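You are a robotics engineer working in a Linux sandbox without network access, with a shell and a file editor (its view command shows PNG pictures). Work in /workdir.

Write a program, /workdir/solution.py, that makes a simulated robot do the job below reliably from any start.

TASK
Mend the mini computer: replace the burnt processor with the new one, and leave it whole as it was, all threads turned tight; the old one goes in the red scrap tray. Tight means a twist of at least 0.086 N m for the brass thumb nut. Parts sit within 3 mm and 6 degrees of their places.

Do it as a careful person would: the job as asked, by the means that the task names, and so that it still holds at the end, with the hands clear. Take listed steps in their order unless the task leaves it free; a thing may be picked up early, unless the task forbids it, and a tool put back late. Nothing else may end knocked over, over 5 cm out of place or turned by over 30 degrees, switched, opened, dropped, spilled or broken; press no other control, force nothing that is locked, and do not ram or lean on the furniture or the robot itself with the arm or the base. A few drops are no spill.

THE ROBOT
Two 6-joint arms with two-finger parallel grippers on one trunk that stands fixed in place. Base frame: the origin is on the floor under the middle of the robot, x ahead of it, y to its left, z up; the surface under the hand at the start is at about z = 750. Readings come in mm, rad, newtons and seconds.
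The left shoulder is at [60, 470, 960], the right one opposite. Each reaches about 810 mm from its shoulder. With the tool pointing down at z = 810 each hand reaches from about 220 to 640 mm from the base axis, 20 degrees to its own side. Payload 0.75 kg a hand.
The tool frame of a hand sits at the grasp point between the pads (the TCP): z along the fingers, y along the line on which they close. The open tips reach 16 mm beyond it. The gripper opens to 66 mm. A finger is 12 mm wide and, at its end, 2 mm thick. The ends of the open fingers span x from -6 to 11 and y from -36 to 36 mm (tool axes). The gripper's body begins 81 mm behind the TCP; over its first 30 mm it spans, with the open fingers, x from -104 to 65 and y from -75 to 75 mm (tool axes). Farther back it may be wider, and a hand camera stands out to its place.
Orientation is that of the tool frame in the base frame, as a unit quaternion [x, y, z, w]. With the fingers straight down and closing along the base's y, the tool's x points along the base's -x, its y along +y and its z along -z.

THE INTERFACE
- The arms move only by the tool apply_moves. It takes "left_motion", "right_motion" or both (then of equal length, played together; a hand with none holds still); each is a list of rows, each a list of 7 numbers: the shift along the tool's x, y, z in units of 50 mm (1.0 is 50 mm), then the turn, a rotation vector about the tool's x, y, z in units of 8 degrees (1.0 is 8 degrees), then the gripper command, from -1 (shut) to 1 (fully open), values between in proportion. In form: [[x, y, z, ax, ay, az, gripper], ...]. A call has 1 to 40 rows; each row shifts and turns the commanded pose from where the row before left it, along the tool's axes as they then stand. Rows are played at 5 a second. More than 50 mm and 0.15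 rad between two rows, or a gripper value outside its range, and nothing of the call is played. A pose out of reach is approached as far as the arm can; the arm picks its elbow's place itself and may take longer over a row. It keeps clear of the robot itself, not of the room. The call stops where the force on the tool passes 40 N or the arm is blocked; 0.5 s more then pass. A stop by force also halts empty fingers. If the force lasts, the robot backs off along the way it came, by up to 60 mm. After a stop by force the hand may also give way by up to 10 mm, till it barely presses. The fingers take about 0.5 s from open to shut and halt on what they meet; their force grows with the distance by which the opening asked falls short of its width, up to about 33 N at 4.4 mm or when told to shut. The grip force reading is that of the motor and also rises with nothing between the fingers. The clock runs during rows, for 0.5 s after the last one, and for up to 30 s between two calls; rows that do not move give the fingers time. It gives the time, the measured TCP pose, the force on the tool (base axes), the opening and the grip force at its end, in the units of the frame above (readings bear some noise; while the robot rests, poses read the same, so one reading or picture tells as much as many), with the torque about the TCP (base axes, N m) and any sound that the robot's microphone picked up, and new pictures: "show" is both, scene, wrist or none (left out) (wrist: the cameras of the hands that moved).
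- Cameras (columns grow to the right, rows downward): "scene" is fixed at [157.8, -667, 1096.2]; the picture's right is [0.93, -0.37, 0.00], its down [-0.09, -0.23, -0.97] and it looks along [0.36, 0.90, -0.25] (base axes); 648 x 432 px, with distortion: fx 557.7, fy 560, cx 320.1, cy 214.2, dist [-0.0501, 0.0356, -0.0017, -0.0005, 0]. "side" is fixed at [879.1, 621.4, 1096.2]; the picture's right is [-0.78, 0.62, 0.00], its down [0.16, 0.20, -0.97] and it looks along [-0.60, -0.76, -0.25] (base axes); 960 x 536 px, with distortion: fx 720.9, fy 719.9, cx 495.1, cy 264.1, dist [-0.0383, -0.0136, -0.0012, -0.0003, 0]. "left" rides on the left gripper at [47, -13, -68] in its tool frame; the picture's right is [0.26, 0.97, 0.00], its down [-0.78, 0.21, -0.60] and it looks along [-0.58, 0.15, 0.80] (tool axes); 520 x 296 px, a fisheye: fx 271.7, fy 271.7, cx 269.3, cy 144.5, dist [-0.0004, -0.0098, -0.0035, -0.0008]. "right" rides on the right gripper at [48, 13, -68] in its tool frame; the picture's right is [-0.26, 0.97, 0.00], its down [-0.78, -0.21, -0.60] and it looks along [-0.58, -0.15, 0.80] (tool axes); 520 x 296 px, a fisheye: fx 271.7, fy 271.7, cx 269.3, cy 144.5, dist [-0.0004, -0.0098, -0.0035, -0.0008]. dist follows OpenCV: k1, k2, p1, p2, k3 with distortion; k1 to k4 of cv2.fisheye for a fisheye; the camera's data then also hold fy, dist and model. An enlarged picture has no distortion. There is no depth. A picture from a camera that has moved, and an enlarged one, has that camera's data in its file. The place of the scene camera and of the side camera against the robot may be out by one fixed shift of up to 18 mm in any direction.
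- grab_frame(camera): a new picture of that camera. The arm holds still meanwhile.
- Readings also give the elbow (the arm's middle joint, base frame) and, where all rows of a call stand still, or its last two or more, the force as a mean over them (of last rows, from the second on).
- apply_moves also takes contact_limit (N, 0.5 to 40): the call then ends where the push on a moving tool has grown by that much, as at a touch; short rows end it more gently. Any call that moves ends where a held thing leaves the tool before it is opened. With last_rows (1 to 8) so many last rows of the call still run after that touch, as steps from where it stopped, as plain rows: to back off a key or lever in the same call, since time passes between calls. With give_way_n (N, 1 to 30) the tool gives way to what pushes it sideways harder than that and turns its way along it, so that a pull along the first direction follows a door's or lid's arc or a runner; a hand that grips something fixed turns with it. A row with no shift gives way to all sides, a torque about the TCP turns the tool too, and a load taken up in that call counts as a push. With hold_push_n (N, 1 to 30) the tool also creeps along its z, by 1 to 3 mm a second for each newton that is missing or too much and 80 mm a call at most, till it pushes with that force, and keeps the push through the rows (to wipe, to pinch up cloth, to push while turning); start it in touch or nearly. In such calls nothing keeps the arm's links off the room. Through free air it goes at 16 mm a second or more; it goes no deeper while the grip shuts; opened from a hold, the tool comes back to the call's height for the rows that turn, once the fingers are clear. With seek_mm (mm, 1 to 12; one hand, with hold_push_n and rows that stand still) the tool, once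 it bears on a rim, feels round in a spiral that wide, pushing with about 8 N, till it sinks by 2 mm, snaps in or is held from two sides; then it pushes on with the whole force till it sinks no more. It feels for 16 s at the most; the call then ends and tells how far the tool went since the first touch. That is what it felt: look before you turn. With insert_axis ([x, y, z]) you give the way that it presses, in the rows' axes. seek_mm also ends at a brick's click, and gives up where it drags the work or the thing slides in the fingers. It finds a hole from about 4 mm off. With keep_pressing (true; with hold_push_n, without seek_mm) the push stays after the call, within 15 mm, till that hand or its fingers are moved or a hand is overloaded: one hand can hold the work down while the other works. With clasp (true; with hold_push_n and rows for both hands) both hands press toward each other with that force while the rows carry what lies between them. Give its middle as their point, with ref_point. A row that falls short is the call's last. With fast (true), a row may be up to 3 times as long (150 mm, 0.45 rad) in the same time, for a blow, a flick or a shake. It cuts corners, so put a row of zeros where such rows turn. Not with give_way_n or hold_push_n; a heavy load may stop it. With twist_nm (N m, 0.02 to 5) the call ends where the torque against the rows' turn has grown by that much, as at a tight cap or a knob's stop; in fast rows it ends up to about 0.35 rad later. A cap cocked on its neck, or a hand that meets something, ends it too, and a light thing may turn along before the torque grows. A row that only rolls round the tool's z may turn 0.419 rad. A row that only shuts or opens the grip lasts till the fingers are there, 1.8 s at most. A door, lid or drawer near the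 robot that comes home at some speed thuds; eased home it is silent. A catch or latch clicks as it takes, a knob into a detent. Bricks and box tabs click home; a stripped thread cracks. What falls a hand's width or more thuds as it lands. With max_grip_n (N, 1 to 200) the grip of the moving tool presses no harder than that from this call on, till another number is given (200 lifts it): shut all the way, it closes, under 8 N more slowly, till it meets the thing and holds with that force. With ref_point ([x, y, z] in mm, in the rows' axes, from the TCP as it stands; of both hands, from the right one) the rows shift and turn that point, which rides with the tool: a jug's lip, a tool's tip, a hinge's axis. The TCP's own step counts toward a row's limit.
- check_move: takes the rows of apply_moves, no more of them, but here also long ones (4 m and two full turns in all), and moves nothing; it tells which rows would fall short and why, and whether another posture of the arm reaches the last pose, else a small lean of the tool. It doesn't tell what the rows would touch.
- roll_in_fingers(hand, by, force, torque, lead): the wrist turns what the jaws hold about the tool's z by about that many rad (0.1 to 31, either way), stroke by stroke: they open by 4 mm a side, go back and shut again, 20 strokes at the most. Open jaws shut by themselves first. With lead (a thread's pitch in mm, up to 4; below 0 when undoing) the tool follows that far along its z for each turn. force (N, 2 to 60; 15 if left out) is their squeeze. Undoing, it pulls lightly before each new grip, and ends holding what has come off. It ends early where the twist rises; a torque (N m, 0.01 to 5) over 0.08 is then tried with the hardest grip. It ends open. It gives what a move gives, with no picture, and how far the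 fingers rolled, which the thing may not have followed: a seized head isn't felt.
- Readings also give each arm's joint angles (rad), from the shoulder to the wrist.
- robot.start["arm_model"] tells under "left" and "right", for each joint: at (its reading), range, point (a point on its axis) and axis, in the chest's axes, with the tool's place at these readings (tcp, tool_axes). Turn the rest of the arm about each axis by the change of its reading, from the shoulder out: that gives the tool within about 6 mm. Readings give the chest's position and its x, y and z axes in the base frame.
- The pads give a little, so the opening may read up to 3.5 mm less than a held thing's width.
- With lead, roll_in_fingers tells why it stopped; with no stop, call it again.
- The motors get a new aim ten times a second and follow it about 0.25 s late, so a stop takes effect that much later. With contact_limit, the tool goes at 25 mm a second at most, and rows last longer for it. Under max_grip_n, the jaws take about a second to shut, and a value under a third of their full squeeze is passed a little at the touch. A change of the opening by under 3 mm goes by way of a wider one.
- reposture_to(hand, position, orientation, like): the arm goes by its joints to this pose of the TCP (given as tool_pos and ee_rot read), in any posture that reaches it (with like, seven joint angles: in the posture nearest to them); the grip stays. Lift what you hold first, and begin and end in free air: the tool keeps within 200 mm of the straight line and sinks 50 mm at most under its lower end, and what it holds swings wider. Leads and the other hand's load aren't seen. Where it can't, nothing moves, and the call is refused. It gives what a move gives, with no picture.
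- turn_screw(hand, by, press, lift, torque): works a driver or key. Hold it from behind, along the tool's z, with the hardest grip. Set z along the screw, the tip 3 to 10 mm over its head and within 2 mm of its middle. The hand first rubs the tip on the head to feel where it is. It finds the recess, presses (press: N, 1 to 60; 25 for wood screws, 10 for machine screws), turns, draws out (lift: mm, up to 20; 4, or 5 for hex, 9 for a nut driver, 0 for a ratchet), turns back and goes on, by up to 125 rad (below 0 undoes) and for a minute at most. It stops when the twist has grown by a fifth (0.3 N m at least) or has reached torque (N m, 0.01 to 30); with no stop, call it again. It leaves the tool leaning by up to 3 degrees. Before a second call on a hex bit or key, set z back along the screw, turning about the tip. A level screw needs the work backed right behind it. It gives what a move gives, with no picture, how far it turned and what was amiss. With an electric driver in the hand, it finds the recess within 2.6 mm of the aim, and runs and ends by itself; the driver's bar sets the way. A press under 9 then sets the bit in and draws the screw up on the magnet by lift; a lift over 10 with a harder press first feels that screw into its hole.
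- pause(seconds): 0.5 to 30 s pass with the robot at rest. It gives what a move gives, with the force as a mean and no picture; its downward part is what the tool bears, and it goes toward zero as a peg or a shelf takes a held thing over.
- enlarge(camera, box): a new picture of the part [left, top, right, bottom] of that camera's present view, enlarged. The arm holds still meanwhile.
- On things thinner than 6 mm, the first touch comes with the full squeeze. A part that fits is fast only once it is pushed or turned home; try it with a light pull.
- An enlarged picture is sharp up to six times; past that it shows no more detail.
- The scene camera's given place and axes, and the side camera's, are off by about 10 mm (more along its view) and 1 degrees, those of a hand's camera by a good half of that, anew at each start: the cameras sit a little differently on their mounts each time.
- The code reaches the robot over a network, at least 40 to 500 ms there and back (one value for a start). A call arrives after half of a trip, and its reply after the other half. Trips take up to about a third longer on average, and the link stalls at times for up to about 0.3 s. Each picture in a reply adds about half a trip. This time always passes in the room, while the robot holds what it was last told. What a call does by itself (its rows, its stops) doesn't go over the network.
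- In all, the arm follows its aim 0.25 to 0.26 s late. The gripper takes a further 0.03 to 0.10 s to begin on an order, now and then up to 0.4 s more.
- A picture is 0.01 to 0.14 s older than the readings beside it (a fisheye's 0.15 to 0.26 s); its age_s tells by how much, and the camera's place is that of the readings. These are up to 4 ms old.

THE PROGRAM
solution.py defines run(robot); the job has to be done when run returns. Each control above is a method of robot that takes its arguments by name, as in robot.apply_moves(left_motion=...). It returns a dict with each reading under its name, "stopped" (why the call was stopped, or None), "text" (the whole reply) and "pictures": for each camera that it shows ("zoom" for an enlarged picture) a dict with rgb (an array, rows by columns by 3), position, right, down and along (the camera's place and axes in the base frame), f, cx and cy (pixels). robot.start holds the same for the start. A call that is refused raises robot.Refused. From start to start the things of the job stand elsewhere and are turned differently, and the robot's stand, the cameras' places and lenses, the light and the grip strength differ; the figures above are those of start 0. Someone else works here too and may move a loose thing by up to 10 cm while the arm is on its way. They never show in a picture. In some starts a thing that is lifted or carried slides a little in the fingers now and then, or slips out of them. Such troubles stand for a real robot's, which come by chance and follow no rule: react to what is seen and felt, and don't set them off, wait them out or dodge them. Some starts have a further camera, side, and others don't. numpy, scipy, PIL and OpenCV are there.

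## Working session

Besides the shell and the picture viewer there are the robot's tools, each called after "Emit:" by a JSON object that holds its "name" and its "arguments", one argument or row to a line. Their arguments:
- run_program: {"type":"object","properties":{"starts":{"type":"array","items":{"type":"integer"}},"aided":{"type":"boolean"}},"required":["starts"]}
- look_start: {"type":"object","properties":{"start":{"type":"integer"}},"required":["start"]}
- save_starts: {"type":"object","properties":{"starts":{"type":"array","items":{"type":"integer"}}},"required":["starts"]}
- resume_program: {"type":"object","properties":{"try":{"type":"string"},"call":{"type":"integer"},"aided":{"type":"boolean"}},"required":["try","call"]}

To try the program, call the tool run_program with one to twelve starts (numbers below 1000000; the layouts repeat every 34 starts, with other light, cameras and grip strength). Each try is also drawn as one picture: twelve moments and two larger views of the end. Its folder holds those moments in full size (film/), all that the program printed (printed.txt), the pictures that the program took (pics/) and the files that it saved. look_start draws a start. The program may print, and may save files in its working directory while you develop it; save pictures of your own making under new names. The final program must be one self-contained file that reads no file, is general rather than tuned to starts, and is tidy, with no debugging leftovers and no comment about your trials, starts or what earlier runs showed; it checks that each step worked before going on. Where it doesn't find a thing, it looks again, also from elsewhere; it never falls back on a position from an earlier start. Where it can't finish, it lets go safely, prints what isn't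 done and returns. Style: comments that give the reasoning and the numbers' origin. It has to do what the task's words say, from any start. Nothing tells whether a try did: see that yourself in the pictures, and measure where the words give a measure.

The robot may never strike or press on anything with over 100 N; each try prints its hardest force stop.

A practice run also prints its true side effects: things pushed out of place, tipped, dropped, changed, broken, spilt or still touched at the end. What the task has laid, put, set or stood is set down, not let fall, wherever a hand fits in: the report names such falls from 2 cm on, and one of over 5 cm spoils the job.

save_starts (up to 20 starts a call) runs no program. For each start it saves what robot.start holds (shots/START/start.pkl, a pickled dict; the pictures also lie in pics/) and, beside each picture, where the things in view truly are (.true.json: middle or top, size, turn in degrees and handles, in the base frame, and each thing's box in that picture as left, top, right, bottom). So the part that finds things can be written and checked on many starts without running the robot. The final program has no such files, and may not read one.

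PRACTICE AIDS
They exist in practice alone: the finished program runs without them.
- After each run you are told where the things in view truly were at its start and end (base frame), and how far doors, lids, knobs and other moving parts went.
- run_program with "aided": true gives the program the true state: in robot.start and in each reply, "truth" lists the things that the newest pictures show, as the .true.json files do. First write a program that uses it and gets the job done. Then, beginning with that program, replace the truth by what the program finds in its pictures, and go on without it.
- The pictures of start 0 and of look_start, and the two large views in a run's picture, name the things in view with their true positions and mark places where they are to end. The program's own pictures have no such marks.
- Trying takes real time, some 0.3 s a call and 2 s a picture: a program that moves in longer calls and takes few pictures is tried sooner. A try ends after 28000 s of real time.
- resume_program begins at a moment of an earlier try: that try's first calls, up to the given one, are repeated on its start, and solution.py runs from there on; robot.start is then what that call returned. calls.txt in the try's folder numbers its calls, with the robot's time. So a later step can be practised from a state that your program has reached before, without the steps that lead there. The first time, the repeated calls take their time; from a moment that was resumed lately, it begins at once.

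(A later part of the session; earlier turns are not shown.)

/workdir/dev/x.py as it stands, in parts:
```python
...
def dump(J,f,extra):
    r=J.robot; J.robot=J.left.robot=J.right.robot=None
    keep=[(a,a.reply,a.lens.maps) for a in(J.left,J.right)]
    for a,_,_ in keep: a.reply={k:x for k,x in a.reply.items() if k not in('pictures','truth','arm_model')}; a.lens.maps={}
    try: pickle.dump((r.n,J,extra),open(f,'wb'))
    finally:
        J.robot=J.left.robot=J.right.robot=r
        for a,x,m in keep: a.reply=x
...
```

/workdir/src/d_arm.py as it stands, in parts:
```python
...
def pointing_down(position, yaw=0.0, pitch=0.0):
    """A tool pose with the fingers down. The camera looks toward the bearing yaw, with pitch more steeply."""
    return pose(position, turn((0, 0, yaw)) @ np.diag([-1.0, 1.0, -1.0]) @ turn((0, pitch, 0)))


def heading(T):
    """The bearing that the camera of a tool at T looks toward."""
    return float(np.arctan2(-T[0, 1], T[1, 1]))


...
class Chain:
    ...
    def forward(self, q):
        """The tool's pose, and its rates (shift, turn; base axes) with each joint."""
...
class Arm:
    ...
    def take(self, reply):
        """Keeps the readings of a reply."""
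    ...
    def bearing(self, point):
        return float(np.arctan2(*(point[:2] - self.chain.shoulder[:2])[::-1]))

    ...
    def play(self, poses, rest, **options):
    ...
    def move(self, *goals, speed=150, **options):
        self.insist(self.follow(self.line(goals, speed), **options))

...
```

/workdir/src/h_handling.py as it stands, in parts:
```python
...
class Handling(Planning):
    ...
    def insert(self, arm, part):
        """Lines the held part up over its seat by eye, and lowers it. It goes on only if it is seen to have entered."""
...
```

Emit:
{"name": "run_program", "arguments": {
  "starts": [0,3,19,31],
  "aided": true
}}

```text
start 0: the program ran to its end; ended at 1016 s after 598 calls; force stops 0; side effects: none; picture: runs/024_start0/film.png
truly, at the start (base frame, mm): opened mini computer middle [471.0, 51.0, 787.0], turned -78.0 degrees; new processor middle [424.0, 281.0, 764.0], turned -105.0 degrees; finned heat sink middle [471.0, 51.0, 786.0], turned -78.0 degrees; blue clamp bar middle [471.0, 51.0, 800.0], turned -78.0 degrees; brass thumb nut middle [461.0, 96.0, 809.0], turned -78.0 degrees; fan bracket middle [471.0, 51.0, 814.0], turned -78.0 degrees; red scrap tray top [515.0, -160.0, 754.0], turned -90.0 degrees; chip rest middle [424.0, 281.0, 756.0], turned -105.0 degrees; red scrap tray middle [515.0, -160.0, 761.0], turned -90.0 degrees; microfibre cloth middle [713.0, 138.0, 753.0]; kitchen scale tare button middle [684.0, -190.0, 769.0], slid to -0.0 (shut 0.0, open 2.0)
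truly, at the end (base frame, mm): opened mini computer middle [467.0, 56.0, 787.0], turned -77.0 degrees; new processor middle [467.0, 56.0, 773.0], turned -77.0 degrees; finned heat sink middle [467.0, 56.0, 786.0], turned -77.0 degrees; blue clamp bar middle [468.0, 55.0, 800.0], turned -77.0 degrees; brass thumb nut middle [456.0, 101.0, 809.0], turned -99.0 degrees; fan bracket middle [467.0, 56.0, 814.0], turned -77.0 degrees; burnt processor middle [518.0, -157.0, 756.0], turned -56.0 degrees; red scrap tray top [514.0, -161.0, 754.0], turned -90.0 degrees; red scrap tray middle [514.0, -161.0, 761.0], turned -90.0 degrees; kitchen scale tare button middle [684.0, -190.0, 769.0], slid to -0.0 (shut 0.0, open 2.0); kitchen scale middle [770.0, -135.0, 759.0], turned -90.0 degrees; tools drawer middle [544.0, 10.0, 587.0], slid to 0.0 (shut 0.0, open 380.0); chip rest middle [423.0, 281.0, 756.0], turned -105.0 degrees; cables drawer middle [544.0, 10.0, 497.0], slid to 0.0 (shut 0.0, open 380.0); microfibre cloth middle [713.0, 138.0, 753.0]; drives drawer middle [536.0, 10.0, 389.0], slid to 0.0 (shut 0.0, open 380.0)
truly, parts that move: kitchen scale tare button slides from 0 (shut) to 2 (open) mm: -0 at the start, -0 to -0 on the way, -0 at the end; tools drawer slides from 0 (shut) to 380 (open) mm: 0 at the start, 0 to 0 on the way, 0 at the end; cables drawer slides from 0 (shut) to 380 (open) mm: 0 at the start, 0 to 0 on the way, 0 at the end; drives drawer slides from 0 (shut) to 380 (open) mm: 0 at the start, 0 to 0 on the way, 0 at the end
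done
sim 1015.5 pics 166 real 1471

start 3: the program ran to its end; ended at 60 s after 38 calls; force stops 0; side effects: none; picture: runs/024_start3/film.png
truly, at the start (base frame, mm): opened mini computer middle [452.0, 75.0, 787.0], turned -149.0 degrees; new processor middle [406.0, 260.0, 764.0], turned -79.0 degrees; finned heat sink middle [452.0, 75.0, 786.0], turned -149.0 degrees; blue clamp bar middle [452.0, 75.0, 800.0], turned -149.0 degrees; brass thumb nut middle [492.0, 99.0, 809.0], turned -149.0 degrees; brass thumb nut middle [413.0, 51.0, 809.0], turned -149.0 degrees; fan bracket middle [452.0, 75.0, 814.0], turned -149.0 degrees; red scrap tray top [465.0, -160.0, 754.0], turned -90.0 degrees; red scrap tray middle [465.0, -160.0, 761.0], turned -90.0 degrees; kitchen scale tare button middle [634.0, -190.0, 769.0], slid to -0.0 (shut 0.0, open 2.0); chip rest middle [406.0, 260.0, 756.0], turned -79.0 degrees; tools drawer middle [494.0, 10.0, 587.0], slid to 0.0 (shut 0.0, open 380.0); kitchen scale middle [720.0, -135.0, 759.0], turned -90.0 degrees
truly, at the end (base frame, mm): opened mini computer middle [452.0, 75.0, 787.0], turned -149.0 degrees; new processor middle [406.0, 260.0, 764.0], turned -79.0 degrees; finned heat sink middle [452.0, 75.0, 786.0], turned -149.0 degrees; blue clamp bar middle [452.0, 75.0, 800.0], turned -149.0 degrees; brass thumb nut middle [492.0, 99.0, 809.0], turned -149.0 degrees; brass thumb nut middle [413.0, 51.0, 809.0], turned -149.0 degrees; fan bracket middle [452.0, 75.0, 814.0], turned -149.0 degrees; red scrap tray top [465.0, -160.0, 754.0], turned -90.0 degrees; chip rest middle [406.0, 260.0, 756.0], turned -79.0 degrees; microfibre cloth middle [663.0, 138.0, 753.0];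 red scrap tray middle [465.0, -160.0, 761.0], turned -90.0 degrees; tools drawer middle [494.0, 10.0, 587.0], slid to 0.0 (shut 0.0, open 380.0); kitchen scale tare button middle [634.0, -190.0, 769.0], slid to -0.0 (shut 0.0, open 2.0); cables drawer middle [494.0, 10.0, 497.0], slid to 0.0 (shut 0.0, open 380.0); kitchen scale middle [720.0, -135.0, 759.0], turned -90.0 degrees; steel screw dish middle [800.0, 200.0, 765.0], turned -90.0 degrees
truly, parts that move: kitchen scale tare button slides from 0 (shut) to 2 (open) mm: -0 at the start, -0 to -0 on the way, -0 at the end; tools drawer slides from 0 (shut) to 380 (open) mm: 0 at the start, 0 to 0 on the way, 0 at the end; cables drawer slides from 0 (shut) to 380 (open) mm: 0 at the start, 0 to 0 on the way, 0 at the end
step 2 take out the fan bracket v.Trouble: the fingers didn't get down beside the fan bracket
sim 59.5 pics 18 real 83

start 19: the program ran to its end; ended at 120 s after 83 calls; force stops 0; side effects: none; picture: runs/024_start19/film.png
truly, at the start (base frame, mm): opened mini computer middle [505.0, -80.0, 787.0], turned -58.0 degrees; new processor middle [492.0, 168.0, 764.0], turned -55.0 degrees; finned heat sink middle [505.0, -80.0, 786.0], turned -58.0 degrees; blue clamp bar middle [505.0, -80.0, 800.0], turned -58.0 degrees; brass thumb nut middle [480.0, -41.0, 809.0], turned -58.0 degrees; brass thumb nut middle [530.0, -119.0, 809.0], turned -58.0 degrees; fan bracket middle [505.0, -80.0, 814.0], turned -58.0 degrees; red scrap tray top [515.0, -260.0, 754.0], turned -90.0 degrees; chip rest middle [492.0, 168.0, 756.0], turned -55.0 degrees; red scrap tray middle [515.0, -260.0, 761.0], turned -90.0 degrees; kitchen scale tare button middle [684.0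, -290.0, 769.0], slid to -0.0 (shut 0.0, open 2.0); microfibre cloth middle [713.0, 38.0, 753.0]
truly, at the end (base frame, mm): opened mini computer middle [435.0, 29.0, 787.0], turned -102.0 degrees; new processor middle [492.0, 168.0, 764.0], turned -55.0 degrees; finned heat sink middle [435.0, 29.0, 786.0], turned -102.0 degrees; blue clamp bar middle [435.0, 29.0, 800.0], turned -102.0 degrees; brass thumb nut middle [425.0, -16.0, 809.0], turned -102.0 degrees; fan bracket middle [435.0, 29.0, 814.0], turned -102.0 degrees; red scrap tray top [515.0, -260.0, 754.0], turned -90.0 degrees; chip rest middle [492.0, 168.0, 756.0], turned -55.0 degrees; microfibre cloth middle [713.0, 38.0, 753.0]; tools drawer middle [544.0, -90.0, 587.0], slid to 0.0 (shut 0.0, open 380.0); red scrap tray middle [515.0, -260.0, 761.0], turned -90.0 degrees; laptop bottom cover middle [710.0, 343.0, 752.0], turned -95.0 degrees; kitchen scale tare button middle [684.0, -290.0, 769.0], slid to -0.0 (shut 0.0, open 2.0)
truly, parts that move: kitchen scale tare button slides from 0 (shut) to 2 (open) mm: -0 at the start, -0 to -0 on the way, -0 at the end; tools drawer slides from 0 (shut) to 380 (open) mm: 0 at the start, 0 to 0 on the way, 0 at the end; drives drawer slides from 0 (shut) to 380 (open) mm: 0 at the start, 0 to 0 on the way, 0 at the end
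step 1 bring the computer within reach v.Trouble: the computer can't be brought within reach
sim 119.4 pics 32 real 172

start 31: the program ran to its end; ended at 357 s after 231 calls; force stops 0; side effects: none; picture: runs/024_start31/film.png
truly, at the start (base frame, mm): opened mini computer middle [410.0, 211.0, 787.0], turned -91.0 degrees; new processor middle [569.0, 204.0, 764.0], turned -106.0 degrees; finned heat sink middle [410.0, 211.0, 786.0], turned -91.0 degrees; blue clamp bar middle [410.0, 211.0, 800.0], turned -91.0 degrees; fan bracket middle [410.0, 211.0, 814.0], turned -91.0 degrees; red scrap tray top [433.0, 13.0, 754.0], turned 40.0 degrees; red scrap tray middle [433.0, 13.0, 761.0], turned 40.0 degrees; chip rest middle [569.0, 204.0, 756.0], turned -106.0 degrees
truly, at the end (base frame, mm): opened mini computer middle [408.0, 215.0, 787.0], turned -91.0 degrees; new processor middle [569.0, 204.0, 764.0], turned -106.0 degrees; finned heat sink middle [401.0, 519.0, 761.0], turned 9.0 degrees; blue clamp bar middle [567.0, 318.0, 753.0], turned -17.0 degrees; brass thumb nut middle [367.0, 351.0, 756.0], turned 76.0 degrees; brass thumb nut middle [415.0, 350.0, 756.0], turned 78.0 degrees; fan bracket middle [433.0, 414.0, 757.0], turned -9.0 degrees; burnt processor middle [374.0, 72.0, 752.0], turned -51.0 degrees; red scrap tray top [433.0, 13.0, 754.0], turned 40.0 degrees; chip rest middle [569.0, 204.0, 756.0], turned -106.0 degrees; microfibre cloth middle [713.0, 188.0, 753.0]; red scrap tray middle [433.0, 13.0, 761.0], turned 40.0 degrees; steel screw dish middle [850.0, 250.0, 765.0], turned -90.0 degrees; laptop bottom cover middle [710.0, 493.0, 752.0], turned -95.0 degrees; kitchen scale middle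 [770.0, -85.0, 759.0], turned -90.0 degrees; kitchen scale tare button middle [684.0, -140.0, 769.0], slid to -0.0 (shut 0.0, open 2.0)
truly, parts that move: tools drawer slides from 0 (shut) to 380 (open) mm: 0 at the start, 0 to 0 on the way, 0 at the end; cables drawer slides from 0 (shut) to 380 (open) mm: 0 at the start, 0 to 0 on the way, 0 at the end; kitchen scale tare button slides from 0 (shut) to 2 (open) mm: -0 at the start, -0 to -0 on the way, -0 at the end; drives drawer slides from 0 (shut) to 380 (open) mm: 0 at the start, 0 to 0 on the way, 0 at the end
step 9 put in the new processor v.Trouble: the fingers didn't get down beside the new processor
sim 357.0 pics 67 real 509
```

View /workdir/runs/024_start0/film.png

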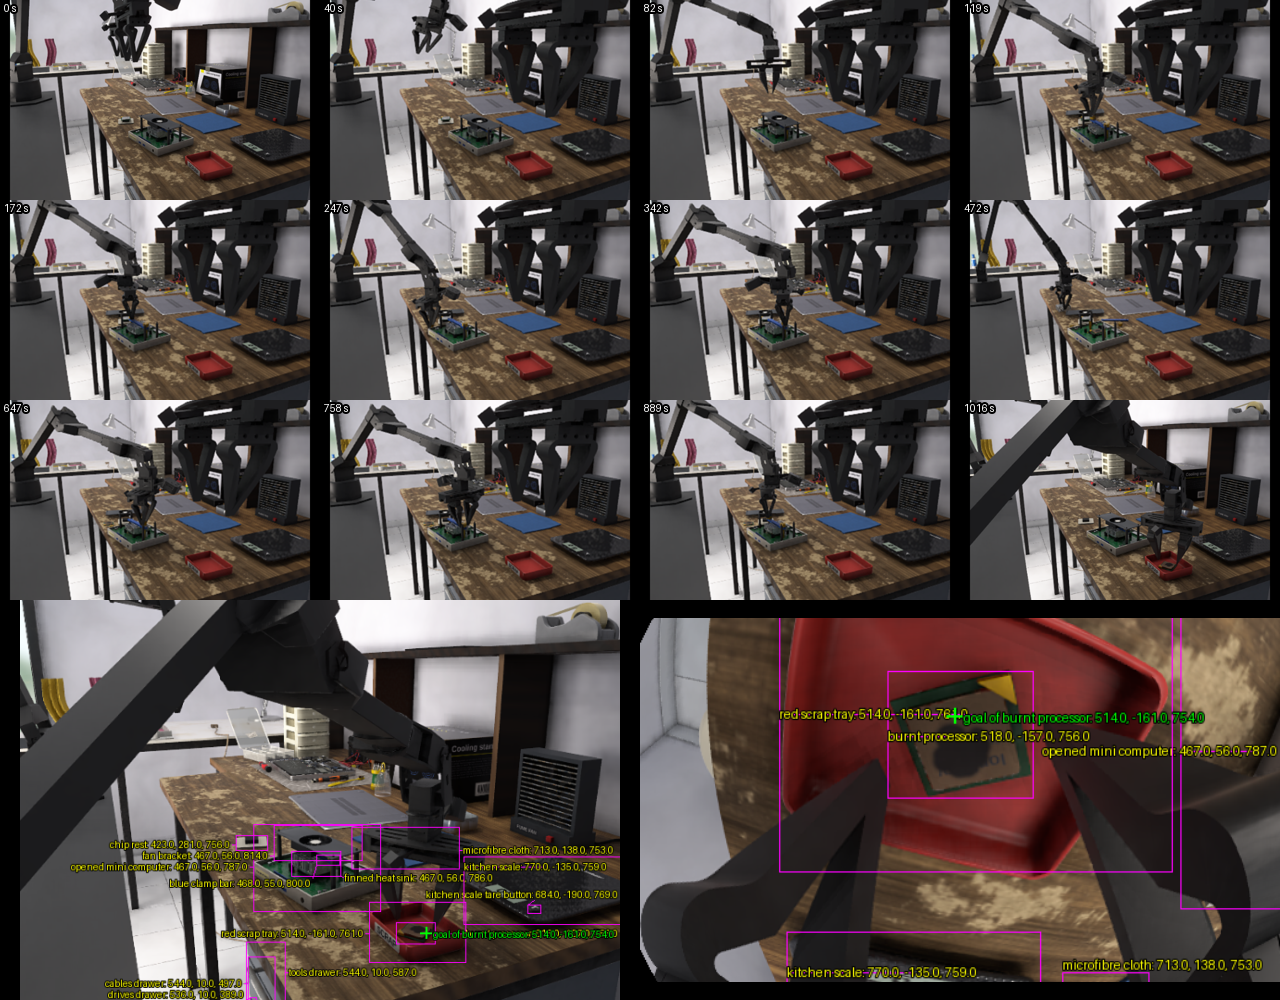

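```bash
cd /workdir; tail -22 runs/024_start3/log.txt | cut -c1-200; echo; tail -60 runs/024_start31/log.txt | cut -c1-200
```

```text
Traceback (most recent call last):
  File "/workdir/dev/x.py", line 142, in drive
    log('=== step',k,name,'call',robot.n,'t',robot.t); J.attempt(step,*a)
                                                       ~~~~~~~~~^^^^^^^^^
  File "/workdir/dev/x.py", line 108, in g
    dump(s,'job_%03d.pkl'%s.robot.n,None); return f(s,*a,**k)
                                                  ~^^^^^^^^^^
  File "/workdir/dev/x.py", line 35, in g
    try: r=f(s,*a,**k)
           ~^^^^^^^^^^
  File "/workdir/src/i_job.py", line 139, in attempt
    return step(*parts)
  File "/workdir/src/i_job.py", line 50, in take_out
    self.unscrew(arm, part) if part.round else self.take(arm, part)
                                               ~~~~~~~~~^^^^^^^^^^^
  File "/workdir/dev/x.py", line 35, in g
    try: r=f(s,*a,**k)
           ~^^^^^^^^^^
  File "/workdir/src/h_handling.py", line 60, in take
    raise Trouble(f"the fingers didn't get down beside {part.name}")
v.Trouble: the fingers didn't get down beside the fan bracket


  206 fit burnt processor 0.82/216  [ 0.3 -0.3  1.2] [-0.1 -0.6 -0. ]  SEAT [ 0.4 -0.1 -0.5] tilt 0.6 yaw 0.2 0.4s
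  207 move [418.3 216.5 795.6]@-90 err [-0.4  0.2  0.2] [ 0.1  0.1 -0. ] F [0.6, -1.1, 3.7]
  208 fit computer 0.92/467  [ 0.6 -0.2 -0.3] [-0.2  0.3 -0. ] at [418.  219.2 750.4]@-90 0.4s
  208 fit burnt processor 0.85/216  [ 0.  -0.   0.2] [-0.3 -0.8 -0. ]  SEAT [ 0.5 -0.1 -0.3] tilt 0.8 yaw 0.2 0.2s
  209 move [418.1 216.  784.6]@-90 err [1.3 0.7 3.7] [ 0.2 -0.3  0. ] F [-1.4, 1.4, 9.5]
  210 move [418.1 216.  782.1]@-90 err [1.  0.9 5.7] [ 0.2 -0.3  0.3] F [-4.4, 3.2, 15.0]
  211 grip 0 -> 36.3 moved [ 0.1 -0.3  0. ]
  212 move [419.2 216.6 797.4]@-90 err [-0.3 -0.3 -1.7] [ 0.1  0.4 -0.6] F [0.9, -0.6, -8.9] gap 36.2
  213 fit burnt processor 0.74/214  [-0.3 -0.2  1.6] [-0.1 -0.5  0.1] hand [ -2.5  -0.2 -15.1] [-0.1 -0.4  0.1] SEAT [0.3 0.4 9.1] tilt 1.3 yaw -0.0 0.2s
 > 213 t335 set_down L burnt processor parking
  > 213 t335 parking L burnt processor
  < parking [384.   76.  750.9]@-50
  214 move [385.8  74.1 792. ]@-51 err [ 0.5  1.9 -0.6] [ 0.4 -0.3  0.3] F [0.3, -1.5, 3.6] gap 36.2
  215 fit burnt processor 0.78/213  [-0.2 -0.2  0.4] [ 0.1  0.6 -0.2] hand [ -2.7  -0.2 -14.7] [ 0.1  0.2 -0.2] 0.2s
  216 move [385.9  74.2 770.6]@-50 err [ 1.8  0.5 -1.3] [ 0.4 -0.1 -0. ] F [1.9, -2.8, 3.3] gap 36.2
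  217 move [385.9  74.2 763.1]@-50 err [2.  0.3 3.4] [ 0.1 -0.3 -0. ] F [0.7, 0.5, 9.9] gap 36.2
  218 move [385.9  74.2 760.6]@-50 err [2.  0.3 5.9] [ 0.1 -0.3  0.1] F [-1.1, 0.6, 12.1] gap 36.2
  > 218 t342 let_go L burnt processor None
   219 grip 48 -> 48.3 moved [-2.2 -2.1 -0. ]
   220 move [385.6  72.3 785.9]@-50 err [ 0.4  0.6 -2.7] [ 0.1  0.2 -0.5] F [1.4, -2.7, -7.5]
   221 fit burnt processor 0.79/248  [-0.1 -0.2 -0.3] [-0.1 -0.2 -0.2]  0.2s
=== step 9 put in the new processor call 221 t 344.3
> 221 t344 attempt put_in new processor
 222 move [574.4 206.8 846.3]@-26 err [ 2.8  0.7 -0.4] [-0.6 -0.2  0.4] F [6.5, -3.0, 1.1]
 223 fit new processor 0.95/248  [-3.4  5.  -6. ] [ 0.7  0.2 -0.2]  0.2s
 > 223 t347 marked_corner View new processor
 < marked_corner 2
 > 223 t347 take L new processor
  224 move [579.2 208.5 807.2]@-106 err [-2.6  1.4 -1.6] [ 0.3  0.7 -0.1] F [20.6, -10.2, -4.4]
  225 fit new processor 0.94/248  [ 1.  -0.1 -1. ] [ 0.1  0.2 -0.1]  0.4s
  226 move [578.8 207.4 788.1]@-106 err [0.4 1.6 2.8] [-0.1  0.1 -0. ] F [-1.7, 1.6, 3.5]
  227 move [578.8 207.4 788.1]@-106 err [ 0.4  0.7 -0.4] [-0.1 -0.1 -0.1] F [4.0, -1.9, 2.8]
  228 fit new processor 0.95/248  [0.5 0.3 0. ] [ 0.   0.2 -0.1]  0.3s
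  229 move [579.  206.9 779.7]@-106 err [-0.   0.8  1.1] [0.1 0.2 0.1] F [-18.2, 8.1, 2.0]
  230 move [579.  206.9 779.7]@-106 err [-0.1  0.1 -1. ] [ 0.1 -0.1 -0.1] F [4.4, -1.8, -6.4]
  231 move [579.  206.9 779.7]@-106 err [-0.5 -0.3  5.7] [0.  0.2 0. ] F [-3.0, 2.9, -3.0]
  TROUBLE the fingers didn't get down beside the new processor
 TROUBLE the fingers didn't get down beside the new processor
Traceback (most recent call last):
  File "/workdir/dev/x.py", line 142, in drive
    log('=== step',k,name,'call',robot.n,'t',robot.t); J.attempt(step,*a)
                                                       ~~~~~~~~~^^^^^^^^^
  File "/workdir/dev/x.py", line 108, in g
    dump(s,'job_%03d.pkl'%s.robot.n,None); return f(s,*a,**k)
                                                  ~^^^^^^^^^^
  File "/workdir/dev/x.py", line 35, in g
    try: r=f(s,*a,**k)
           ~^^^^^^^^^^
  File "/workdir/src/i_job.py", line 139, in attempt
    return step(*parts)
  File "/workdir/src/i_job.py", line 77, in put_in
    self.take(arm, part)
    ~~~~~~~~~^^^^^^^^^^^
  File "/workdir/dev/x.py", line 35, in g
    try: r=f(s,*a,**k)
           ~^^^^^^^^^^
  File "/workdir/src/h_handling.py", line 60, in take
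    raise Trouble(f"the fingers didn't get down beside {part.name}")
v.Trouble: the fingers didn't get down beside the new processor
```

```bash
cd /workdir; grep -n "=== step" runs/024_start0/log.txt; grep -v "^  *[A-Za-z~^]" runs/024_start3/log.txt | grep -v "^Trace" | sed -n '45,80p' | cut -c1-170; awk '/=== step 12/,/=== step 13/' runs/024_start0/log.txt | cut -c1-170 | grep -v "fit computer" | head -120
```

```text
1:=== step 0 find the computer and the new processor call 0 t 0.0
48:=== step 1 bring the computer within reach call 30 t 48.6
78:=== step 2 take out the fan bracket call 53 t 89.3
104:=== step 3 take out a thumb nut call 69 t 112.7
199:=== step 4 take out a thumb nut call 146 t 250.7
315:=== step 5 take out the clamp bar call 240 t 429.5
340:=== step 6 take out the heat sink call 256 t 452.0
364:=== step 7 note how the processor lies call 271 t 476.3
371:=== step 8 take out the burnt processor call 273 t 479.9
397:=== step 9 put in the new processor call 290 t 504.7
433:=== step 10 put in the heat sink call 314 t 538.4
466:=== step 11 put in the clamp bar call 337 t 571.5
498:=== step 12 put in a thumb nut call 358 t 600.0
621:=== step 13 put in a thumb nut call 456 t 771.2
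703:=== step 14 put in the fan bracket call 520 t 893.2
737:=== step 15 slide the computer back call 543 t 923.6
750:=== step 16 put the burnt processor in the tray call 553 t 938.4
 > 30 t48 take L fan bracket
  31 move [463.1  81.7 857.8]@32 err [-2.3 -5.2 -5.4] [ 0.5 -0.1 -0.1] F [-14.1, 14.2, 0.8]
  32 fit computer 0.97/347  [-0.9 -0.5  0.3] [0.  0.1 0. ] at [457.   78.5 749.1]@-148 0.3s
  32 fit fan bracket 0.86/283  [-0.   0.1 -0.1] [-0.1  0.1  0.1]  SEAT [-0.   0.1 -0.1] tilt 0.1 yaw 0.1 0.1s
  33 move [463.6  82.5 840. ]@32 err [-1.9 -0.4 -1.7] [0.3 0.1 0.2] F [14.4, -13.5, -2.9]
  34 move [463.6  82.5 840. ]@32 err [-0.   1.3 -1.2] [-0.   0.3  0.2] F [9.2, -8.8, -4.5]
  35 fit computer 0.97/279  [-0.   0.4 -0.1] [ 0.1  0.  -0.1] at [457.2  78.2 749. ]@-148 0.2s
  35 fit fan bracket 0.84/277  [-0.1  0.  -0.1] [-0.1  0.1 -0. ]  SEAT [-0.1  0.1 -0.2] tilt 0.1 yaw 0.1 0.0s
  36 move [463.8  82.3 827.8]@32 err [ 0.8 -0.5  5.8] [-0.4 -0.3 -0.1] F [0.4, -0.5, 3.8]
  37 move [463.8  82.3 827.8]@32 err [0.1 0.2 3.3] [-0.1 -0.1  0. ] F [-12.2, 11.7, 0.6]
  38 move [463.8  82.3 827.8]@32 err [0.1 0.2 3.3] [-0.1 -0.1  0. ] F [-11.9, 10.9, 0.9]
v.Trouble: the fingers didn't get down beside the fan bracket

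=== step 12 put in a thumb nut call 358 t 600.0
> 358 t600 attempt put_in nut1
 > 358 t600 take L nut1
  359 move [536.5 178.6 796.4]@-31 err [0.8 1.2 0.3] [ 0.3 -0.2  0.1] F [-13.6, 8.6, 2.0]
  360 fit nut1 0.85/142  [ 0.6 -0.5 -0.7] [ 0.1  0.3 -0. ]  0.1s
  361 move [536.2 179.3 777.7]@-31 err [-0.  -1.7  0.3] [-0.3  0.2 -0.2] F [0.2, -0.3, 4.6]
  362 move [536.2 179.3 777.7]@-31 err [ 0.4 -0.6 -0.2] [-0.  0. -0.] F [13.0, -6.8, -4.0]
  363 fit nut1 0.90/142  [0.1 0.4 1.7] [0.1 0.1 0. ]  0.1s
  364 move [536.  179.  768.3]@-31 err [ 0.6  1.2 -1.1] [ 0.  -0.1 -0.1] F [2.2, 0.1, 3.7]
  365 grip 0 -> 16.8 moved [0. 0. 0.]
  366 move [536.6 180.2 779.2]@-32 err [ 1.   0.2 -0.8] [ 0.2 -0.   0.3] F [8.4, -4.2, -6.4] gap 16.8
  367 fit nut1 0.86/91  [ 0.1 -0.   0.4] [ 0.1 -0.4 -0. ] hand [ -0.5   0.  -19. ] [  -0.7   -0.2 -180. ] 0.2s
 > 367 t611 insert L nut1
  368 move [430.   60.1 845. ]@-48 err [ 0.8 -0.2 -1.6] [ 0.3  0.1 -0.2] F [-1.1, 0.1, 3.3] gap 16.8
  369 fit nut1 0.87/91  [-0.1 -0.  -0.1] [0.1 0.2 0. ] hand [ -0.5   0.  -19. ] [  -0.5   -0.2 -180. ] SEAT [ 0.5  0.6 24.8] tilt 0.3 yaw 0.0 0.1s
  370 move [430.1  60.4 835.1]@-48 err [ 0.1  2.2 -2.7] [0.3 0.2 0.3] F [0.6, -1.0, 1.7] gap 16.8
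  371 move [430.1  60.4 835.1]@-48 err [0.2 1.3 1.5] [ 0.1 -0.  -0.2] F [8.7, -10.0, -4.6] gap 16.8
  372 move [430.1  60.4 835.1]@-48 err [ 2.7 -0.9  4.3] [-0.6 -0.6  0. ] F [0.3, -0.1, 2.7] gap 16.8
  373 move [430.1  60.4 835.1]@-48 err [-1.   3.1 -1.4] [0.3 0.3 0. ] F [-3.7, 5.0, 3.0] gap 16.8
  374 fit nut1 0.88/91  [ 0.  -0.   0.1] [ 0.1  0.2 -0. ] hand [ -0.5   0.  -18.9] [  -0.2   -0.1 -180. ] SEAT [-3.4 -1.4 15.3] tilt 0.4 yaw 0.0 0.1s
  375 move [431.1  60.5 834.9]@-48 err [-1.2  0.7  0.7] [ 0.1  0.2 -0.1] F [-9.8, 10.5, 1.1] gap 16.8
  376 move [431.1  60.5 834.9]@-48 err [ 1.8 -1.2  1.9] [-0.2 -0.5 -0.1] F [4.0, -4.3, 2.2] gap 16.8
  377 move [431.1  60.5 834.9]@-48 err [-1.4  1.8 -0.7] [0.5 0.3 0.1] F [2.1, -3.1, 2.1] gap 16.8
  378 move [431.1  60.5 834.9]@-48 err [ 1.7 -1.9  1.9] [-0.3 -0.4  0.1] F [2.4, -3.0, 1.7] gap 16.8
  379 fit nut1 0.88/91  [-0.1 -0.  -0.1] [ 0.1  0.1 -0. ] hand [ -0.4   0.  -19. ] [  -0.1   -0.2 -180. ] SEAT [ 2.4  1.3 17.9] tilt 0.6 yaw 0.0 0.1s
  380 move [431.   60.6 835.5]@-48 err [-1.3  1.4 -2.7] [0.3 0.3 0.1] F [3.9, -4.2, 2.6] gap 16.8
  381 move [431.   60.6 835.5]@-48 err [-1.   0.4 -1.2] [ 0.   0.2 -0.3] F [-6.7, 7.0, -0.1] gap 16.8
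  382 move [431.   60.6 835.5]@-48 err [1.6 0.4 1.4] [ 0.2 -0.4  0.2] F [-10.9, 12.4, 0.2] gap 16.8
  383 move [431.   60.6 835.5]@-48 err [-0.3 -0.3 -0.7] [-0.1  0.1  0.1] F [-6.6, 8.3, 1.7] gap 16.8
  384 fit nut1 0.87/91  [ 0. -0.  0.] [0.1 0.1 0. ] hand [ -0.4   0.  -19. ] [   0.    -0.1 -180. ] SEAT [ 0.  -0.2 15.5] tilt 0.0 yaw 0.0 0.1s
  385 move [430.8  60.3 827.8]@-48 err [ 0.2 -0.4  3.6] [-0.1 -0.   0.2] F [-2.0, 2.0, 6.6] gap 16.8
  386 fit nut1 0.89/91  [ 0.1 -0.   0.1] [ 0.  -0.2  0. ] hand [ -0.6   0.  -18.8] [  -0.3   -0.1 -180. ] SEAT [ 0.4 -0.1 12.1] tilt 0.1 yaw 0.0 0.1s
  387 move [431.   59.9 839.4]@-48 err [-0.3  0.3 -1.5] [ 0.1  0.1 -0.3] F [3.1, -2.4, -7.3] gap 16.8
  388 move [431.1  60.3 835.9]@-48 err [-0.4  0.4 -0. ] [ 0.1 -0.1 -0. ] F [15.1, -16.4, -3.3] gap 16.8
  389 fit nut1 0.86/92  [-0.  -0.1 -0.1] [ 0.  -0.1 -0. ] hand [ -0.5   0.1 -18.9] [  -0.4   -0.  -180. ] SEAT [-0.7  0.1 16.8] tilt 0.2 yaw 0.0 0.1s
  390 move [430.6  60.2 827.5]@-48 err [1.  1.4 3.2] [-0.1 -0.1  0.4] F [-1.4, 1.2, 8.5] gap 16.8
  391 fit nut1 0.89/92  [ 0.  -0.1  0. ] [0. 0. 0.] hand [ -0.5   0.1 -18.9] [  -0.4   -0.  -180. ] SEAT [-0.4  1.1 12.6] tilt 0.4 yaw 0.0 0.1s
  392 move [431.7  61.6 838.7]@-47 err [-0.3 -0.3 -2.1] [-0.1  0.1  0. ] F [2.9, -2.3, -6.3] gap 16.8
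  393 move [430.9  60.9 834.5]@-48 err [ 2.3 -0.   3.3] [-0.1 -0.4 -0.2] F [-5.8, 5.7, 1.5] gap 16.8
  394 move [430.9  60.9 834.5]@-48 err [ 0.  -0.6 -0.3] [-0.1  0.1  0.3] F [-4.2, 4.8, 0.9] gap 16.8
  395 fit nut1 0.88/91  [-0.  -0.1 -0. ] [ 0.  -0.1  0. ] hand [ -0.5   0.1 -18.9] [  -0.5   -0.1 -180. ] SEAT [-0.2  0.4 15.2] tilt 0.3 yaw 0.0 0.1s
  396 move [430.3  60.1 827.6]@-48 err [-0.8  1.2  0.6] [ 0.3 -0.   0.1] F [-2.1, 1.5, 3.6] gap 16.8
  397 fit nut1 0.89/91  [-0. -0.  0.] [ 0.1  0.2 -0. ] hand [ -0.5   0.  -18.9] [  -0.2   -0.1 -180. ] SEAT [-0.8 -0.6  9.2] tilt 0.2 yaw 0.0 0.1s
  398 move [430.2  60.8 820.1]@-48 err [-0.6 -0.1  2.8] [0.2 0.  0.1] F [-11.6, 12.3, 4.5] gap 16.8
  399 fit nut1 0.89/92  [-0.2 -0.1 -0. ] [-0.1  1.2  0. ] hand [ -0.3   0.1 -18.9] [ -1.7  -0.1 180. ] SEAT [-0.3 -0.4  3.9] tilt 1.0 yaw 0.0 0.1s
 400 grip 28 -> 27.9 moved [ 0.6  0.5 -0.6]
 > 400 t650 tighten L nut1
  401 roll -2.70 {} -> -2.697 [-0.14, 0.0, 0.0] gap 27.9
  402 fit nut1 0.86/142  [-0.4  0.   0.6] [0.1 0.2 0. ]  SEAT [ 0.1 -0.2  4.6] tilt 0.2 yaw 0.0 0.1s
  403 move [428.4  62.5 824.5]@109 err [-1.7 -0.3 -1.1] [0.1 0.  0.1] F [14.2, -15.1, -2.5]
  404 move [428.4  62.5 824.5]@109 err [-0.3  1.  -1.1] [ 0.2 -0.1  0.1] F [-5.1, 5.9, 0.5]
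  405 move [428.4  62.5 824.5]@109 err [-0.1  0.4 -0.5] [-0.1  0.1  0.1] F [-9.1, 8.5, -0.4]
  406 grip 0 -> 16.2 moved [-0.2 -0.1  0. ]
  407 roll 2.70 {'twist_nm': 0.06} -> 2.695 [-0.01, -0.18, 0.05] gap 16.1
  408 grip 28 -> 28.3 moved [ 0.4  0.1 -0.6]
  409 roll -2.70 {} -> -2.697 [0.2, 0.19, -0.05] gap 28.3
  410 fit nut1 0.81/142  [-0.1  0.1 -0.6] [0.8 0.1 0. ]  SEAT [ 0.2 -0.2  4. ] tilt 0.8 yaw 0.0 0.0s
  411 move [427.6  61.7 824.6]@109 err [-0.8 -0.1 -1.2] [ 0.2 -0.1 -0.3] F [14.6, -15.5, -4.4]
  412 grip 0 -> 16.7 moved [0.5 0.1 1.1]
  413 roll 2.70 {'twist_nm': 0.06} -> 2.691 [-0.28, -0.16, 0.05] gap 16.7
  414 grip 28 -> 27.6 moved [0.5 0.6 0.3]
  415 roll -2.70 {} -> -2.700 [0.15, 0.21, 0.06] gap 27.6
  416 fit nut1 0.85/142  [-0.3  0.  -0.2] [0.3 0.3 0. ]  SEAT [ 0.4 -0.1  3.8] tilt 0.4 yaw 0.0 0.0s
  417 move [425.9  62.4 823.7]@108 err [-0.3  1.4 -1. ] [-0.1  0.2  0.1] F [-4.7, 4.3, 0.6]
  418 move [425.9  62.4 823.7]@108 err [ 2.  -0.6  2.5] [-0.4 -0.2  0.2] F [-9.5, 12.2, 0.3]
  419 move [425.9  62.4 823.7]@108 err [1.2 0.  1.1] [-0.  -0.2 -0. ] F [2.5, -2.2, 2.8]
  420 move [425.9  62.4 823.7]@108 err [-0.  -0.3  0.5] [ 0.1 -0.1 -0.1] F [-1.5, 1.9, 2.2]
  421 grip 0 -> 16.2 moved [-0.3 -0.3  0. ]
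  422 roll 2.70 {'twist_nm': 0.06} -> 2.690 [0.04, 0.24, 0.04] gap 16.1
  423 grip 28 -> 28.0 moved [-1.4 -0.9 -0.3]
  424 roll -2.70 {} -> -2.702 [-0.17, -0.15, -0.05] gap 28.0
  425 fit nut1 0.87/142  [ 0.   0.1 -0.5] [ 0.1  0.2 -0. ]  SEAT [ 0.5 -0.2  3.3] tilt 0.2 yaw 0.0 0.2s
  426 move [426.7  62.8 822.9]@109 err [ 0.2 -0.2 -0.1] [ 0.1 -0.1 -0. ] F [2.5, -1.4, -7.0]
  427 grip 0 -> 16.8 moved [-0.5 -1.9  2.2]
  428 roll 2.70 {'twist_nm': 0.06} -> 2.688 [-0.26, -0.08, 0.03] gap 16.8
  429 grip 28 -> 27.7 moved [ 0.7 -0.2  1.4]
  430 roll -2.70 {} -> -2.698 [-0.19, -0.11, -0.02] gap 27.7
  431 fit nut1 0.83/142  [ 0.  -0.  -0.7] [ 0.7 -0.1 -0. ]  SEAT [ 0.4 -0.2  2.6] tilt 0.8 yaw 0.0 0.0s
  432 move [427.2  61.7 823. ]@108 err [-1.  -2.1  2.6] [-0.4 -0.   0.2] F [-3.9, 5.0, 4.0]
  433 move [427.2  61.7 823. ]@108 err [0.3 1.2 0.4] [ 0.1  0.1 -0.3] F [-7.7, 8.2, 0.8]
  434 move [427.2  61.7 823. ]@108 err [ 0.8  0.2 -0.9] [ 0.3  0.  -0.2] F [-5.2, 6.4, 2.2]
  435 grip 0 -> 16.5 moved [-0.8 -0.7  0. ]
  436 roll 2.70 {'twist_nm': 0.06} -> 2.697 [-0.06, 0.03, 0.04] gap 16.4
  437 grip 28 -> 28.1 moved [-0.   0.   0.6]
  438 roll -2.70 {} -> -2.698 [-0.16, -0.17, -0.02] gap 28.1
  439 fit nut1 0.84/141  [ 0.1 -0.  -0.8] [ 0.5  0.2 -0. ]  SEAT [ 0.3 -0.3  1.8] tilt 0.5 yaw 0.0 0.1s
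  440 grip 0 -> 16.9 moved [ 0.2 -0.2 -0.5]
  441 roll 2.70 {'twist_nm': 0.06} -> 2.693 [-0.15, 0.12, 0.05] gap 16.9
  442 grip 28 -> 27.8 moved [-0.5  0.6  0. ]
  443 roll -2.70 {} -> -2.695 [-0.09, -0.23, -0.05] gap 27.8
  444 fit nut1 0.83/141  [-0.1 -0.  -0.5] [ 0.9  0.  -0. ]  SEAT [ 0.4 -0.2  1.3] tilt 0.9 yaw 0.0 0.1s
  445 grip 0 -> 16.5 moved [-0.1  0.1  0. ]
  446 roll 2.70 {'twist_nm': 0.06} -> 2.693 [-0.35, -0.13, 0.07] gap 16.2
  447 grip 28 -> 28.2 moved [-0.  0.  0.]
  448 roll -2.70 {} -> -2.700 [-0.19, -0.16, -0.01] gap 28.2
  449 fit nut1 0.78/141  [-0.  -0.  -0.5] [0.4 0.3 0. ]  SEAT [ 0.4 -0.2  0.9] tilt 0.5 yaw 0.0 0.1s
  450 move [427.   61.3 820.8]@108 err [-0.1 -0.4 -0.2] [ 0.1 -0.1 -0.1] F [13.5, -16.9, -3.3]
  451 grip 0 -> 16.6 moved [ 0.3  0.5 -0.6]
  ## 452 apply_moves {'twist_nm': 0.06} ['stopped in row 14 (left hand): the torque grew by the amount asked; the commanded pose is now the measured one']
  452 roll 2.70 {'twist_nm': 0.06} -> 2.107 [0.21, 0.25, -0.02] gap 16.2
  453 roll 2.31 0.05 {} -> 2.283 [-0.24, -0.01, 0.16] gap 16.2
  454 grip 28 -> 28.3 moved [ 0.7  0.1 -0. ]
  455 move [425.8  61.5 842.4]@-178 err [-0.1  1.4  1. ] [0.  0.1 0.1] F [2.3, -2.2, -6.0]
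  456 fit nut1 0.88/126  [ 0.6 -0.2 -0.8] [ 0.2  0.5 -0. ]  SEAT [-0.1 -0.3  0.1] tilt 0.5 yaw 0.0 0.0s
=== step 13 put in a thumb nut call 456 t 771.2
```

```bash
cd /workdir; awk '/=== step 1 /,/Traceback/' runs/024_start19/log.txt | cut -c1-150 | grep -v "^ *[0-9]* move.*err.*F.*xx" | head -70; cat runs/022_start13/printed.txt | head -60; head -5 runs/024_start19/calls.txt | cut -c1-300
```

```text
=== step 1 bring the computer within reach call 30 t 44.2
> 30 t44 attempt bring_near
 > 30 t44 work_place
 < work_place [435.1  26.1 747. ]@-103
 > 30 t44 slide [435.1  26.1 747. ]@-103
  31 move [410.7 -68.4 810.3]@-58 err [-2.8 -2.6 -2.9] [ 0.9 -0.  -0.5] F [-2.0, 2.8, 3.2]
  32 fit computer 0.86/654  [-0.9 -0.3 -0.1] [0.2 0.2 0.1] at [500.4 -87.4 747. ]@-58 0.8s
  33 move [409.9 -68.1 792.3]@-58 err [-4.3  3.8 -5.5] [1.  0.4 0.3] F [16.0, -26.7, -5.3]
  34 move [409.9 -68.1 792.3]@-58 err [-3.2  5.7 -3.2] [1.3 0.7 0.2] F [-8.8, 14.9, 0.1]
  35 move [409.9 -68.1 792.3]@-58 err [ 2.9 -4.1  8. ] [-0.9 -0.8 -0.2] F [-13.0, 22.3, 1.5]
  36 fit computer 0.84/636  [1.  0.2 0.2] [-0.1  0.  -0. ] at [501.1 -88.1 747.2]@-58 0.8s
  37 move [410.7 -68.6 792.5]@-58 err [-2.1  2.3 -6.8] [ 0.4  0.1 -0.2] F [7.0, -13.0, -1.0]
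  38 move [410.7 -68.6 792.5]@-58 err [-2.3  1.9 -0. ] [ 0.6  0.4 -0. ] F [-11.5, 19.2, 0.8]
  39 move [410.7 -68.6 792.5]@-58 err [ 1.2 -1.7  2.7] [-0.6 -0.2  0.1] F [-1.0, 2.0, 2.8]
  40 fit computer 0.85/626  [-0.9  0.1  0. ] [0.  0.1 0.1] at [500.7 -87.3 747.2]@-58 0.7s
  41 move [410.2 -68.1 792.5]@-58 err [-0.6  0.6  1. ] [ 0.4 -0.  -0.1] F [-5.4, 7.9, 2.8]
  42 fit computer 0.84/637  [-0.6  0.3 -0.6] [ 0.1  0.3 -0. ] at [500.6 -86.7 746.6]@-58 0.7s
  43 move [410.2 -67.5 783.2]@-58 err [ 1.5 -1.3  3.4] [-0.6 -0.2  0.1] F [3.3, -5.7, 2.5]
  44 move [410.2 -67.5 783.2]@-58 err [ 1.2 -0.8  3.2] [-0.4 -0.2 -0. ] F [1.2, -0.7, 2.6]
  45 move [410.2 -67.5 783.2]@-58 err [-1.2  0.8  0.2] [ 0.3  0.2 -0.1] F [-4.6, 7.5, 2.5]
  46 grip 0 -> 2.8 moved [ 0.2  0.3 -0.9]
  47 move [385.1 105.3 782.7]@-103 err [-0.9 -4.1  2.3] [-0.5 -0.   0.5] F [12.6, -13.6, -12.6] gap 2.8
  48 grip 14 -> 13.8 moved [1.4 3.1 1.3]
  49 move [385.6 104.3 826.2]@-103 err [-2.9  0.9  2.2] [-0.3  0.3  0.1] F [0.5, -0.6, -7.0]
  50 fit computer 0.80/711  [2.6 0.1 2. ] [0.4 0.1 0. ] at [434.5  19.5 749.1]@-103 0.4s
 > 50 t73 calibrate L 0.70
  51 move [364.4  61.  979.6]@-50 err [-0.   0.5  0.6] [-0.2 -0.3 -0. ] F [-8.9, 12.7, -4.4]
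  52 fit computer 0.90/979  [ 0.3 -0.1 -1.6] [-0.2 -0.1 -0.2] at [434.3  19.3 747.5]@-103 0.3s
  53 move [382.    1.4 925.8]@-0 err [ 2.4 -0.6 -2. ] [ 0.1 -0.   0.2] F [-12.6, 18.5, -2.1]
  54 fit computer 0.89/889  [-1.3  0.3 -0.4] [-0.   0.1  0. ] at [433.1  21.2 748.3]@-103 1.0s
  55 move [435.  101.3 912.4]@-105 err [ 0.1  0.3 -0.3] [-0.4 -0.5  0.5] F [14.0, -14.0, -0.6]
  56 fit computer 0.87/914  [ 1.7 -0.3  1.1] [-0.2 -0.1 -0.1] at [432.   19.2 749.9]@-103 0.6s
  57 move [390.   52.6 870.6]@-50 err [ 1.8 -2.6 -1.2] [-0.3 -0.1  0.1] F [11.1, -13.4, -3.1]
  58 fit computer 0.89/714  [-0.8  0.6 -0.4] [0.1 0.2 0.4] at [433.5  20.7 748.2]@-102 0.6s
  59 move [413.1  33.4 872.9]@-60 err [ 1.9 -1.1  3. ] [-0.5 -0.4 -0.1] F [-9.6, 10.6, 0.1]
  60 fit computer 0.85/695  [-0.   0.2 -0.3] [ 0.1  0.1 -0. ] at [433.1  20.3 748.1]@-103 0.8s
  offsets [-0.24  0.17 -0.32  2.94 -0.37  0.04] [432.8  20.2 748.4]@-103
 > 60 t91 work_place
 < work_place [432.8  26.2 748.4]@-103
 > 60 t91 slide [432.8  26.2 748.4]@-103
  61 move [381.2  93.5 810.4]@-103 err [0.8 0.8 0.9] [-0.1 -0.  -0.1] F [0.8, -1.2, 3.8]
  62 fit computer 0.85/670  [-0.7 -0.1 -0.6] [-0.2  0.2  0.1] at [432.9  21.  747.8]@-102 0.7s
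  63 move [381.2  94.  792.2]@-102 err [ 0.8 -0.2  1.5] [-0.4 -0.3 -0.1] F [0.8, -1.2, 3.5]
  64 fit computer 0.82/607  [0.2 0.8 1.1] [ 0.   0.  -0.1] at [433.6  20.6 748.9]@-103 0.7s
  65 move [381.9  93.8 784.1]@-103 err [-0.9  0.7  0.6] [ 0.3  0.  -0.1] F [-6.8, 9.0, 3.6]
  66 grip 0 -> 2.8 moved [ 1.   0.3 -0. ]
  67 move [381.3 100.5 784.3]@-103 err [-0.6 -4.2  0.3] [-0.5 -0.5 -0.2] F [14.0, -17.7, -8.0] gap 2.8
  68 grip 14 -> 13.8 moved [ 0.7  5.6 -1.3]
  69 move [381.4 101.9 823.3]@-103 err [-1.6  1.8 -3. ] [0.3 0.2 0.3] F [1.8, -2.5, -6.3]
  70 fit computer 0.84/704  [-0.2 -0.1  0.4] [0.  0.  0.3] at [432.2  21.8 748.8]@-102 0.7s
 > 70 t105 work_place
 < work_place [432.2  21.8 748.4]@-102
 > 70 t105 slide [432.2  21.8 748.4]@-102
  71 move [380.4  94.9 810.8]@-102 err [-0.9 -1.3  3.5] [-0.3 -0.2 -0. ] F [-8.4, 9.2, 1.8]
  72 fit computer 0.85/652  [0.4 0.2 0.4] [ 0.1 -0.1 -0.1] at [432.3  21.4 749.2]@-103 0.8s
  73 move [380.6  94.7 793. ]@-103 err [-1.4  1.7 -2.4] [0.3 0.3 0. ] F [-5.0, 4.4, 2.1]
  74 move [380.6  94.7 793. ]@-103 err [ 1.8 -1.3 -0.3] [-0.2 -0.2 -0.1] F [0.0, 0.2, -7.2]
  75 move [380.6  94.7 793. ]@-103 err [ 1.4 -0.3  0.6] [ 0.1 -0.1  0.2] F [6.2, -8.7, -5.7]
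  76 fit computer 0.84/614  [-0.3 -0.2 -0.3] [ 0.   0.1 -0.1] at [432.2  21.8 748.9]@-103 0.9s
  77 move [380.5  95.  784.1]@-103 err [ 0.5 -0.4  1.8] [-0.2  0.   0. ] F [0.5, -1.0, 4.6]
  78 move [380.5  95.  784.1]@-103 err [ 0.3 -0.1  0.8] [-0.1  0.1  0. ] F [-1.0, 1.0, 3.5]
  79 grip 0 -> 2.7 moved [-0. -0. -0.]
  80 move [380.7  94.8 784.5]@-102 err [0.1 0.1 0.5] [ 0.  -0.1 -0.2] F [-0.2, 1.5, 6.7] gap 2.7
  81 grip 14 -> 13.6 moved [-1.   0.1 -1.2]
  82 move [379.8  95.  823.7]@-102 err [-1.1 -1.8 -0.2] [-0.   0.  -0.2] F [0.6, -0.3, -8.2]
  83 fit computer 0.83/671  [0.6 0.1 0.6] [ 0.2 -0.  -0. ] at [432.1  21.1 749.1]@-103 0.4s
 TROUBLE the computer can't be brought within reach
Traceback (most recent call last):
1 1.1 s apply_moves
2 1.2 s enlarge
3 2.9 s apply_moves
4 3.0 s enlarge
5 5.5 s apply_moves
```

View /workdir/runs/024_start19/map.png

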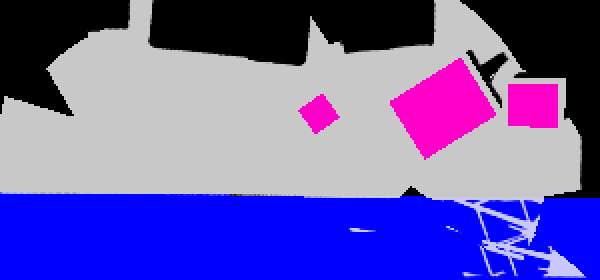

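```bash
cd /workdir; cat > solution.py <<'E'
import sys; sys.path.insert(0,'/workdir/dev')
from x import *
def run(robot):
    a=Arm(robot,'left'); rng=np.random.default_rng(1); D=[]
    band=np.array([3,14,5,4,4,3])*1e-3
    for P,pitch in (((400,300,900),0),((440,50,880),0),((420,-60,900),-20*DEG)):
        a.move(pointing_down((400,200,960)),pointing_down(P,a.bearing(np.array(P)),pitch))
        centre=a.aim.copy(); head=a.heading.copy()
        for k in range(90):
            style=k//30
            s=np.where(rng.random(6)<.5+(centre-a.aim)/.08,1,-1)
            d=s*(2*band*(s!=head)+rng.uniform(0,.012,6)*np.array([.5,.7,1,.5,1,.5])); head=s
            old=a.aim.copy(); q0=a.q.copy(); a.aim=old+d
            n=(1,4,1)[style]
            a.play([a.chain.forward(old+d*t)[0] for t in np.linspace(0,1,n+1)],(1,1,6)[style])
            r=a.reply; rec=dict(P=P,style=style,old=old,aim=a.aim.copy(),q0=q0,q=a.q.copy(),F=r['left_force'],M=r['left_torque'],J=a.chain.forward(a.q)[1],T=a.read_pose)
            if k%5==0:
                r=a.take(robot.pause(seconds=1.5)); rec.update(q2=a.q.copy(),F2=r['left_force'],M2=r['left_torque'])
            D.append(rec)
    pickle.dump(D,open('D.pkl','wb'))
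E
```

```text
(no output)
```

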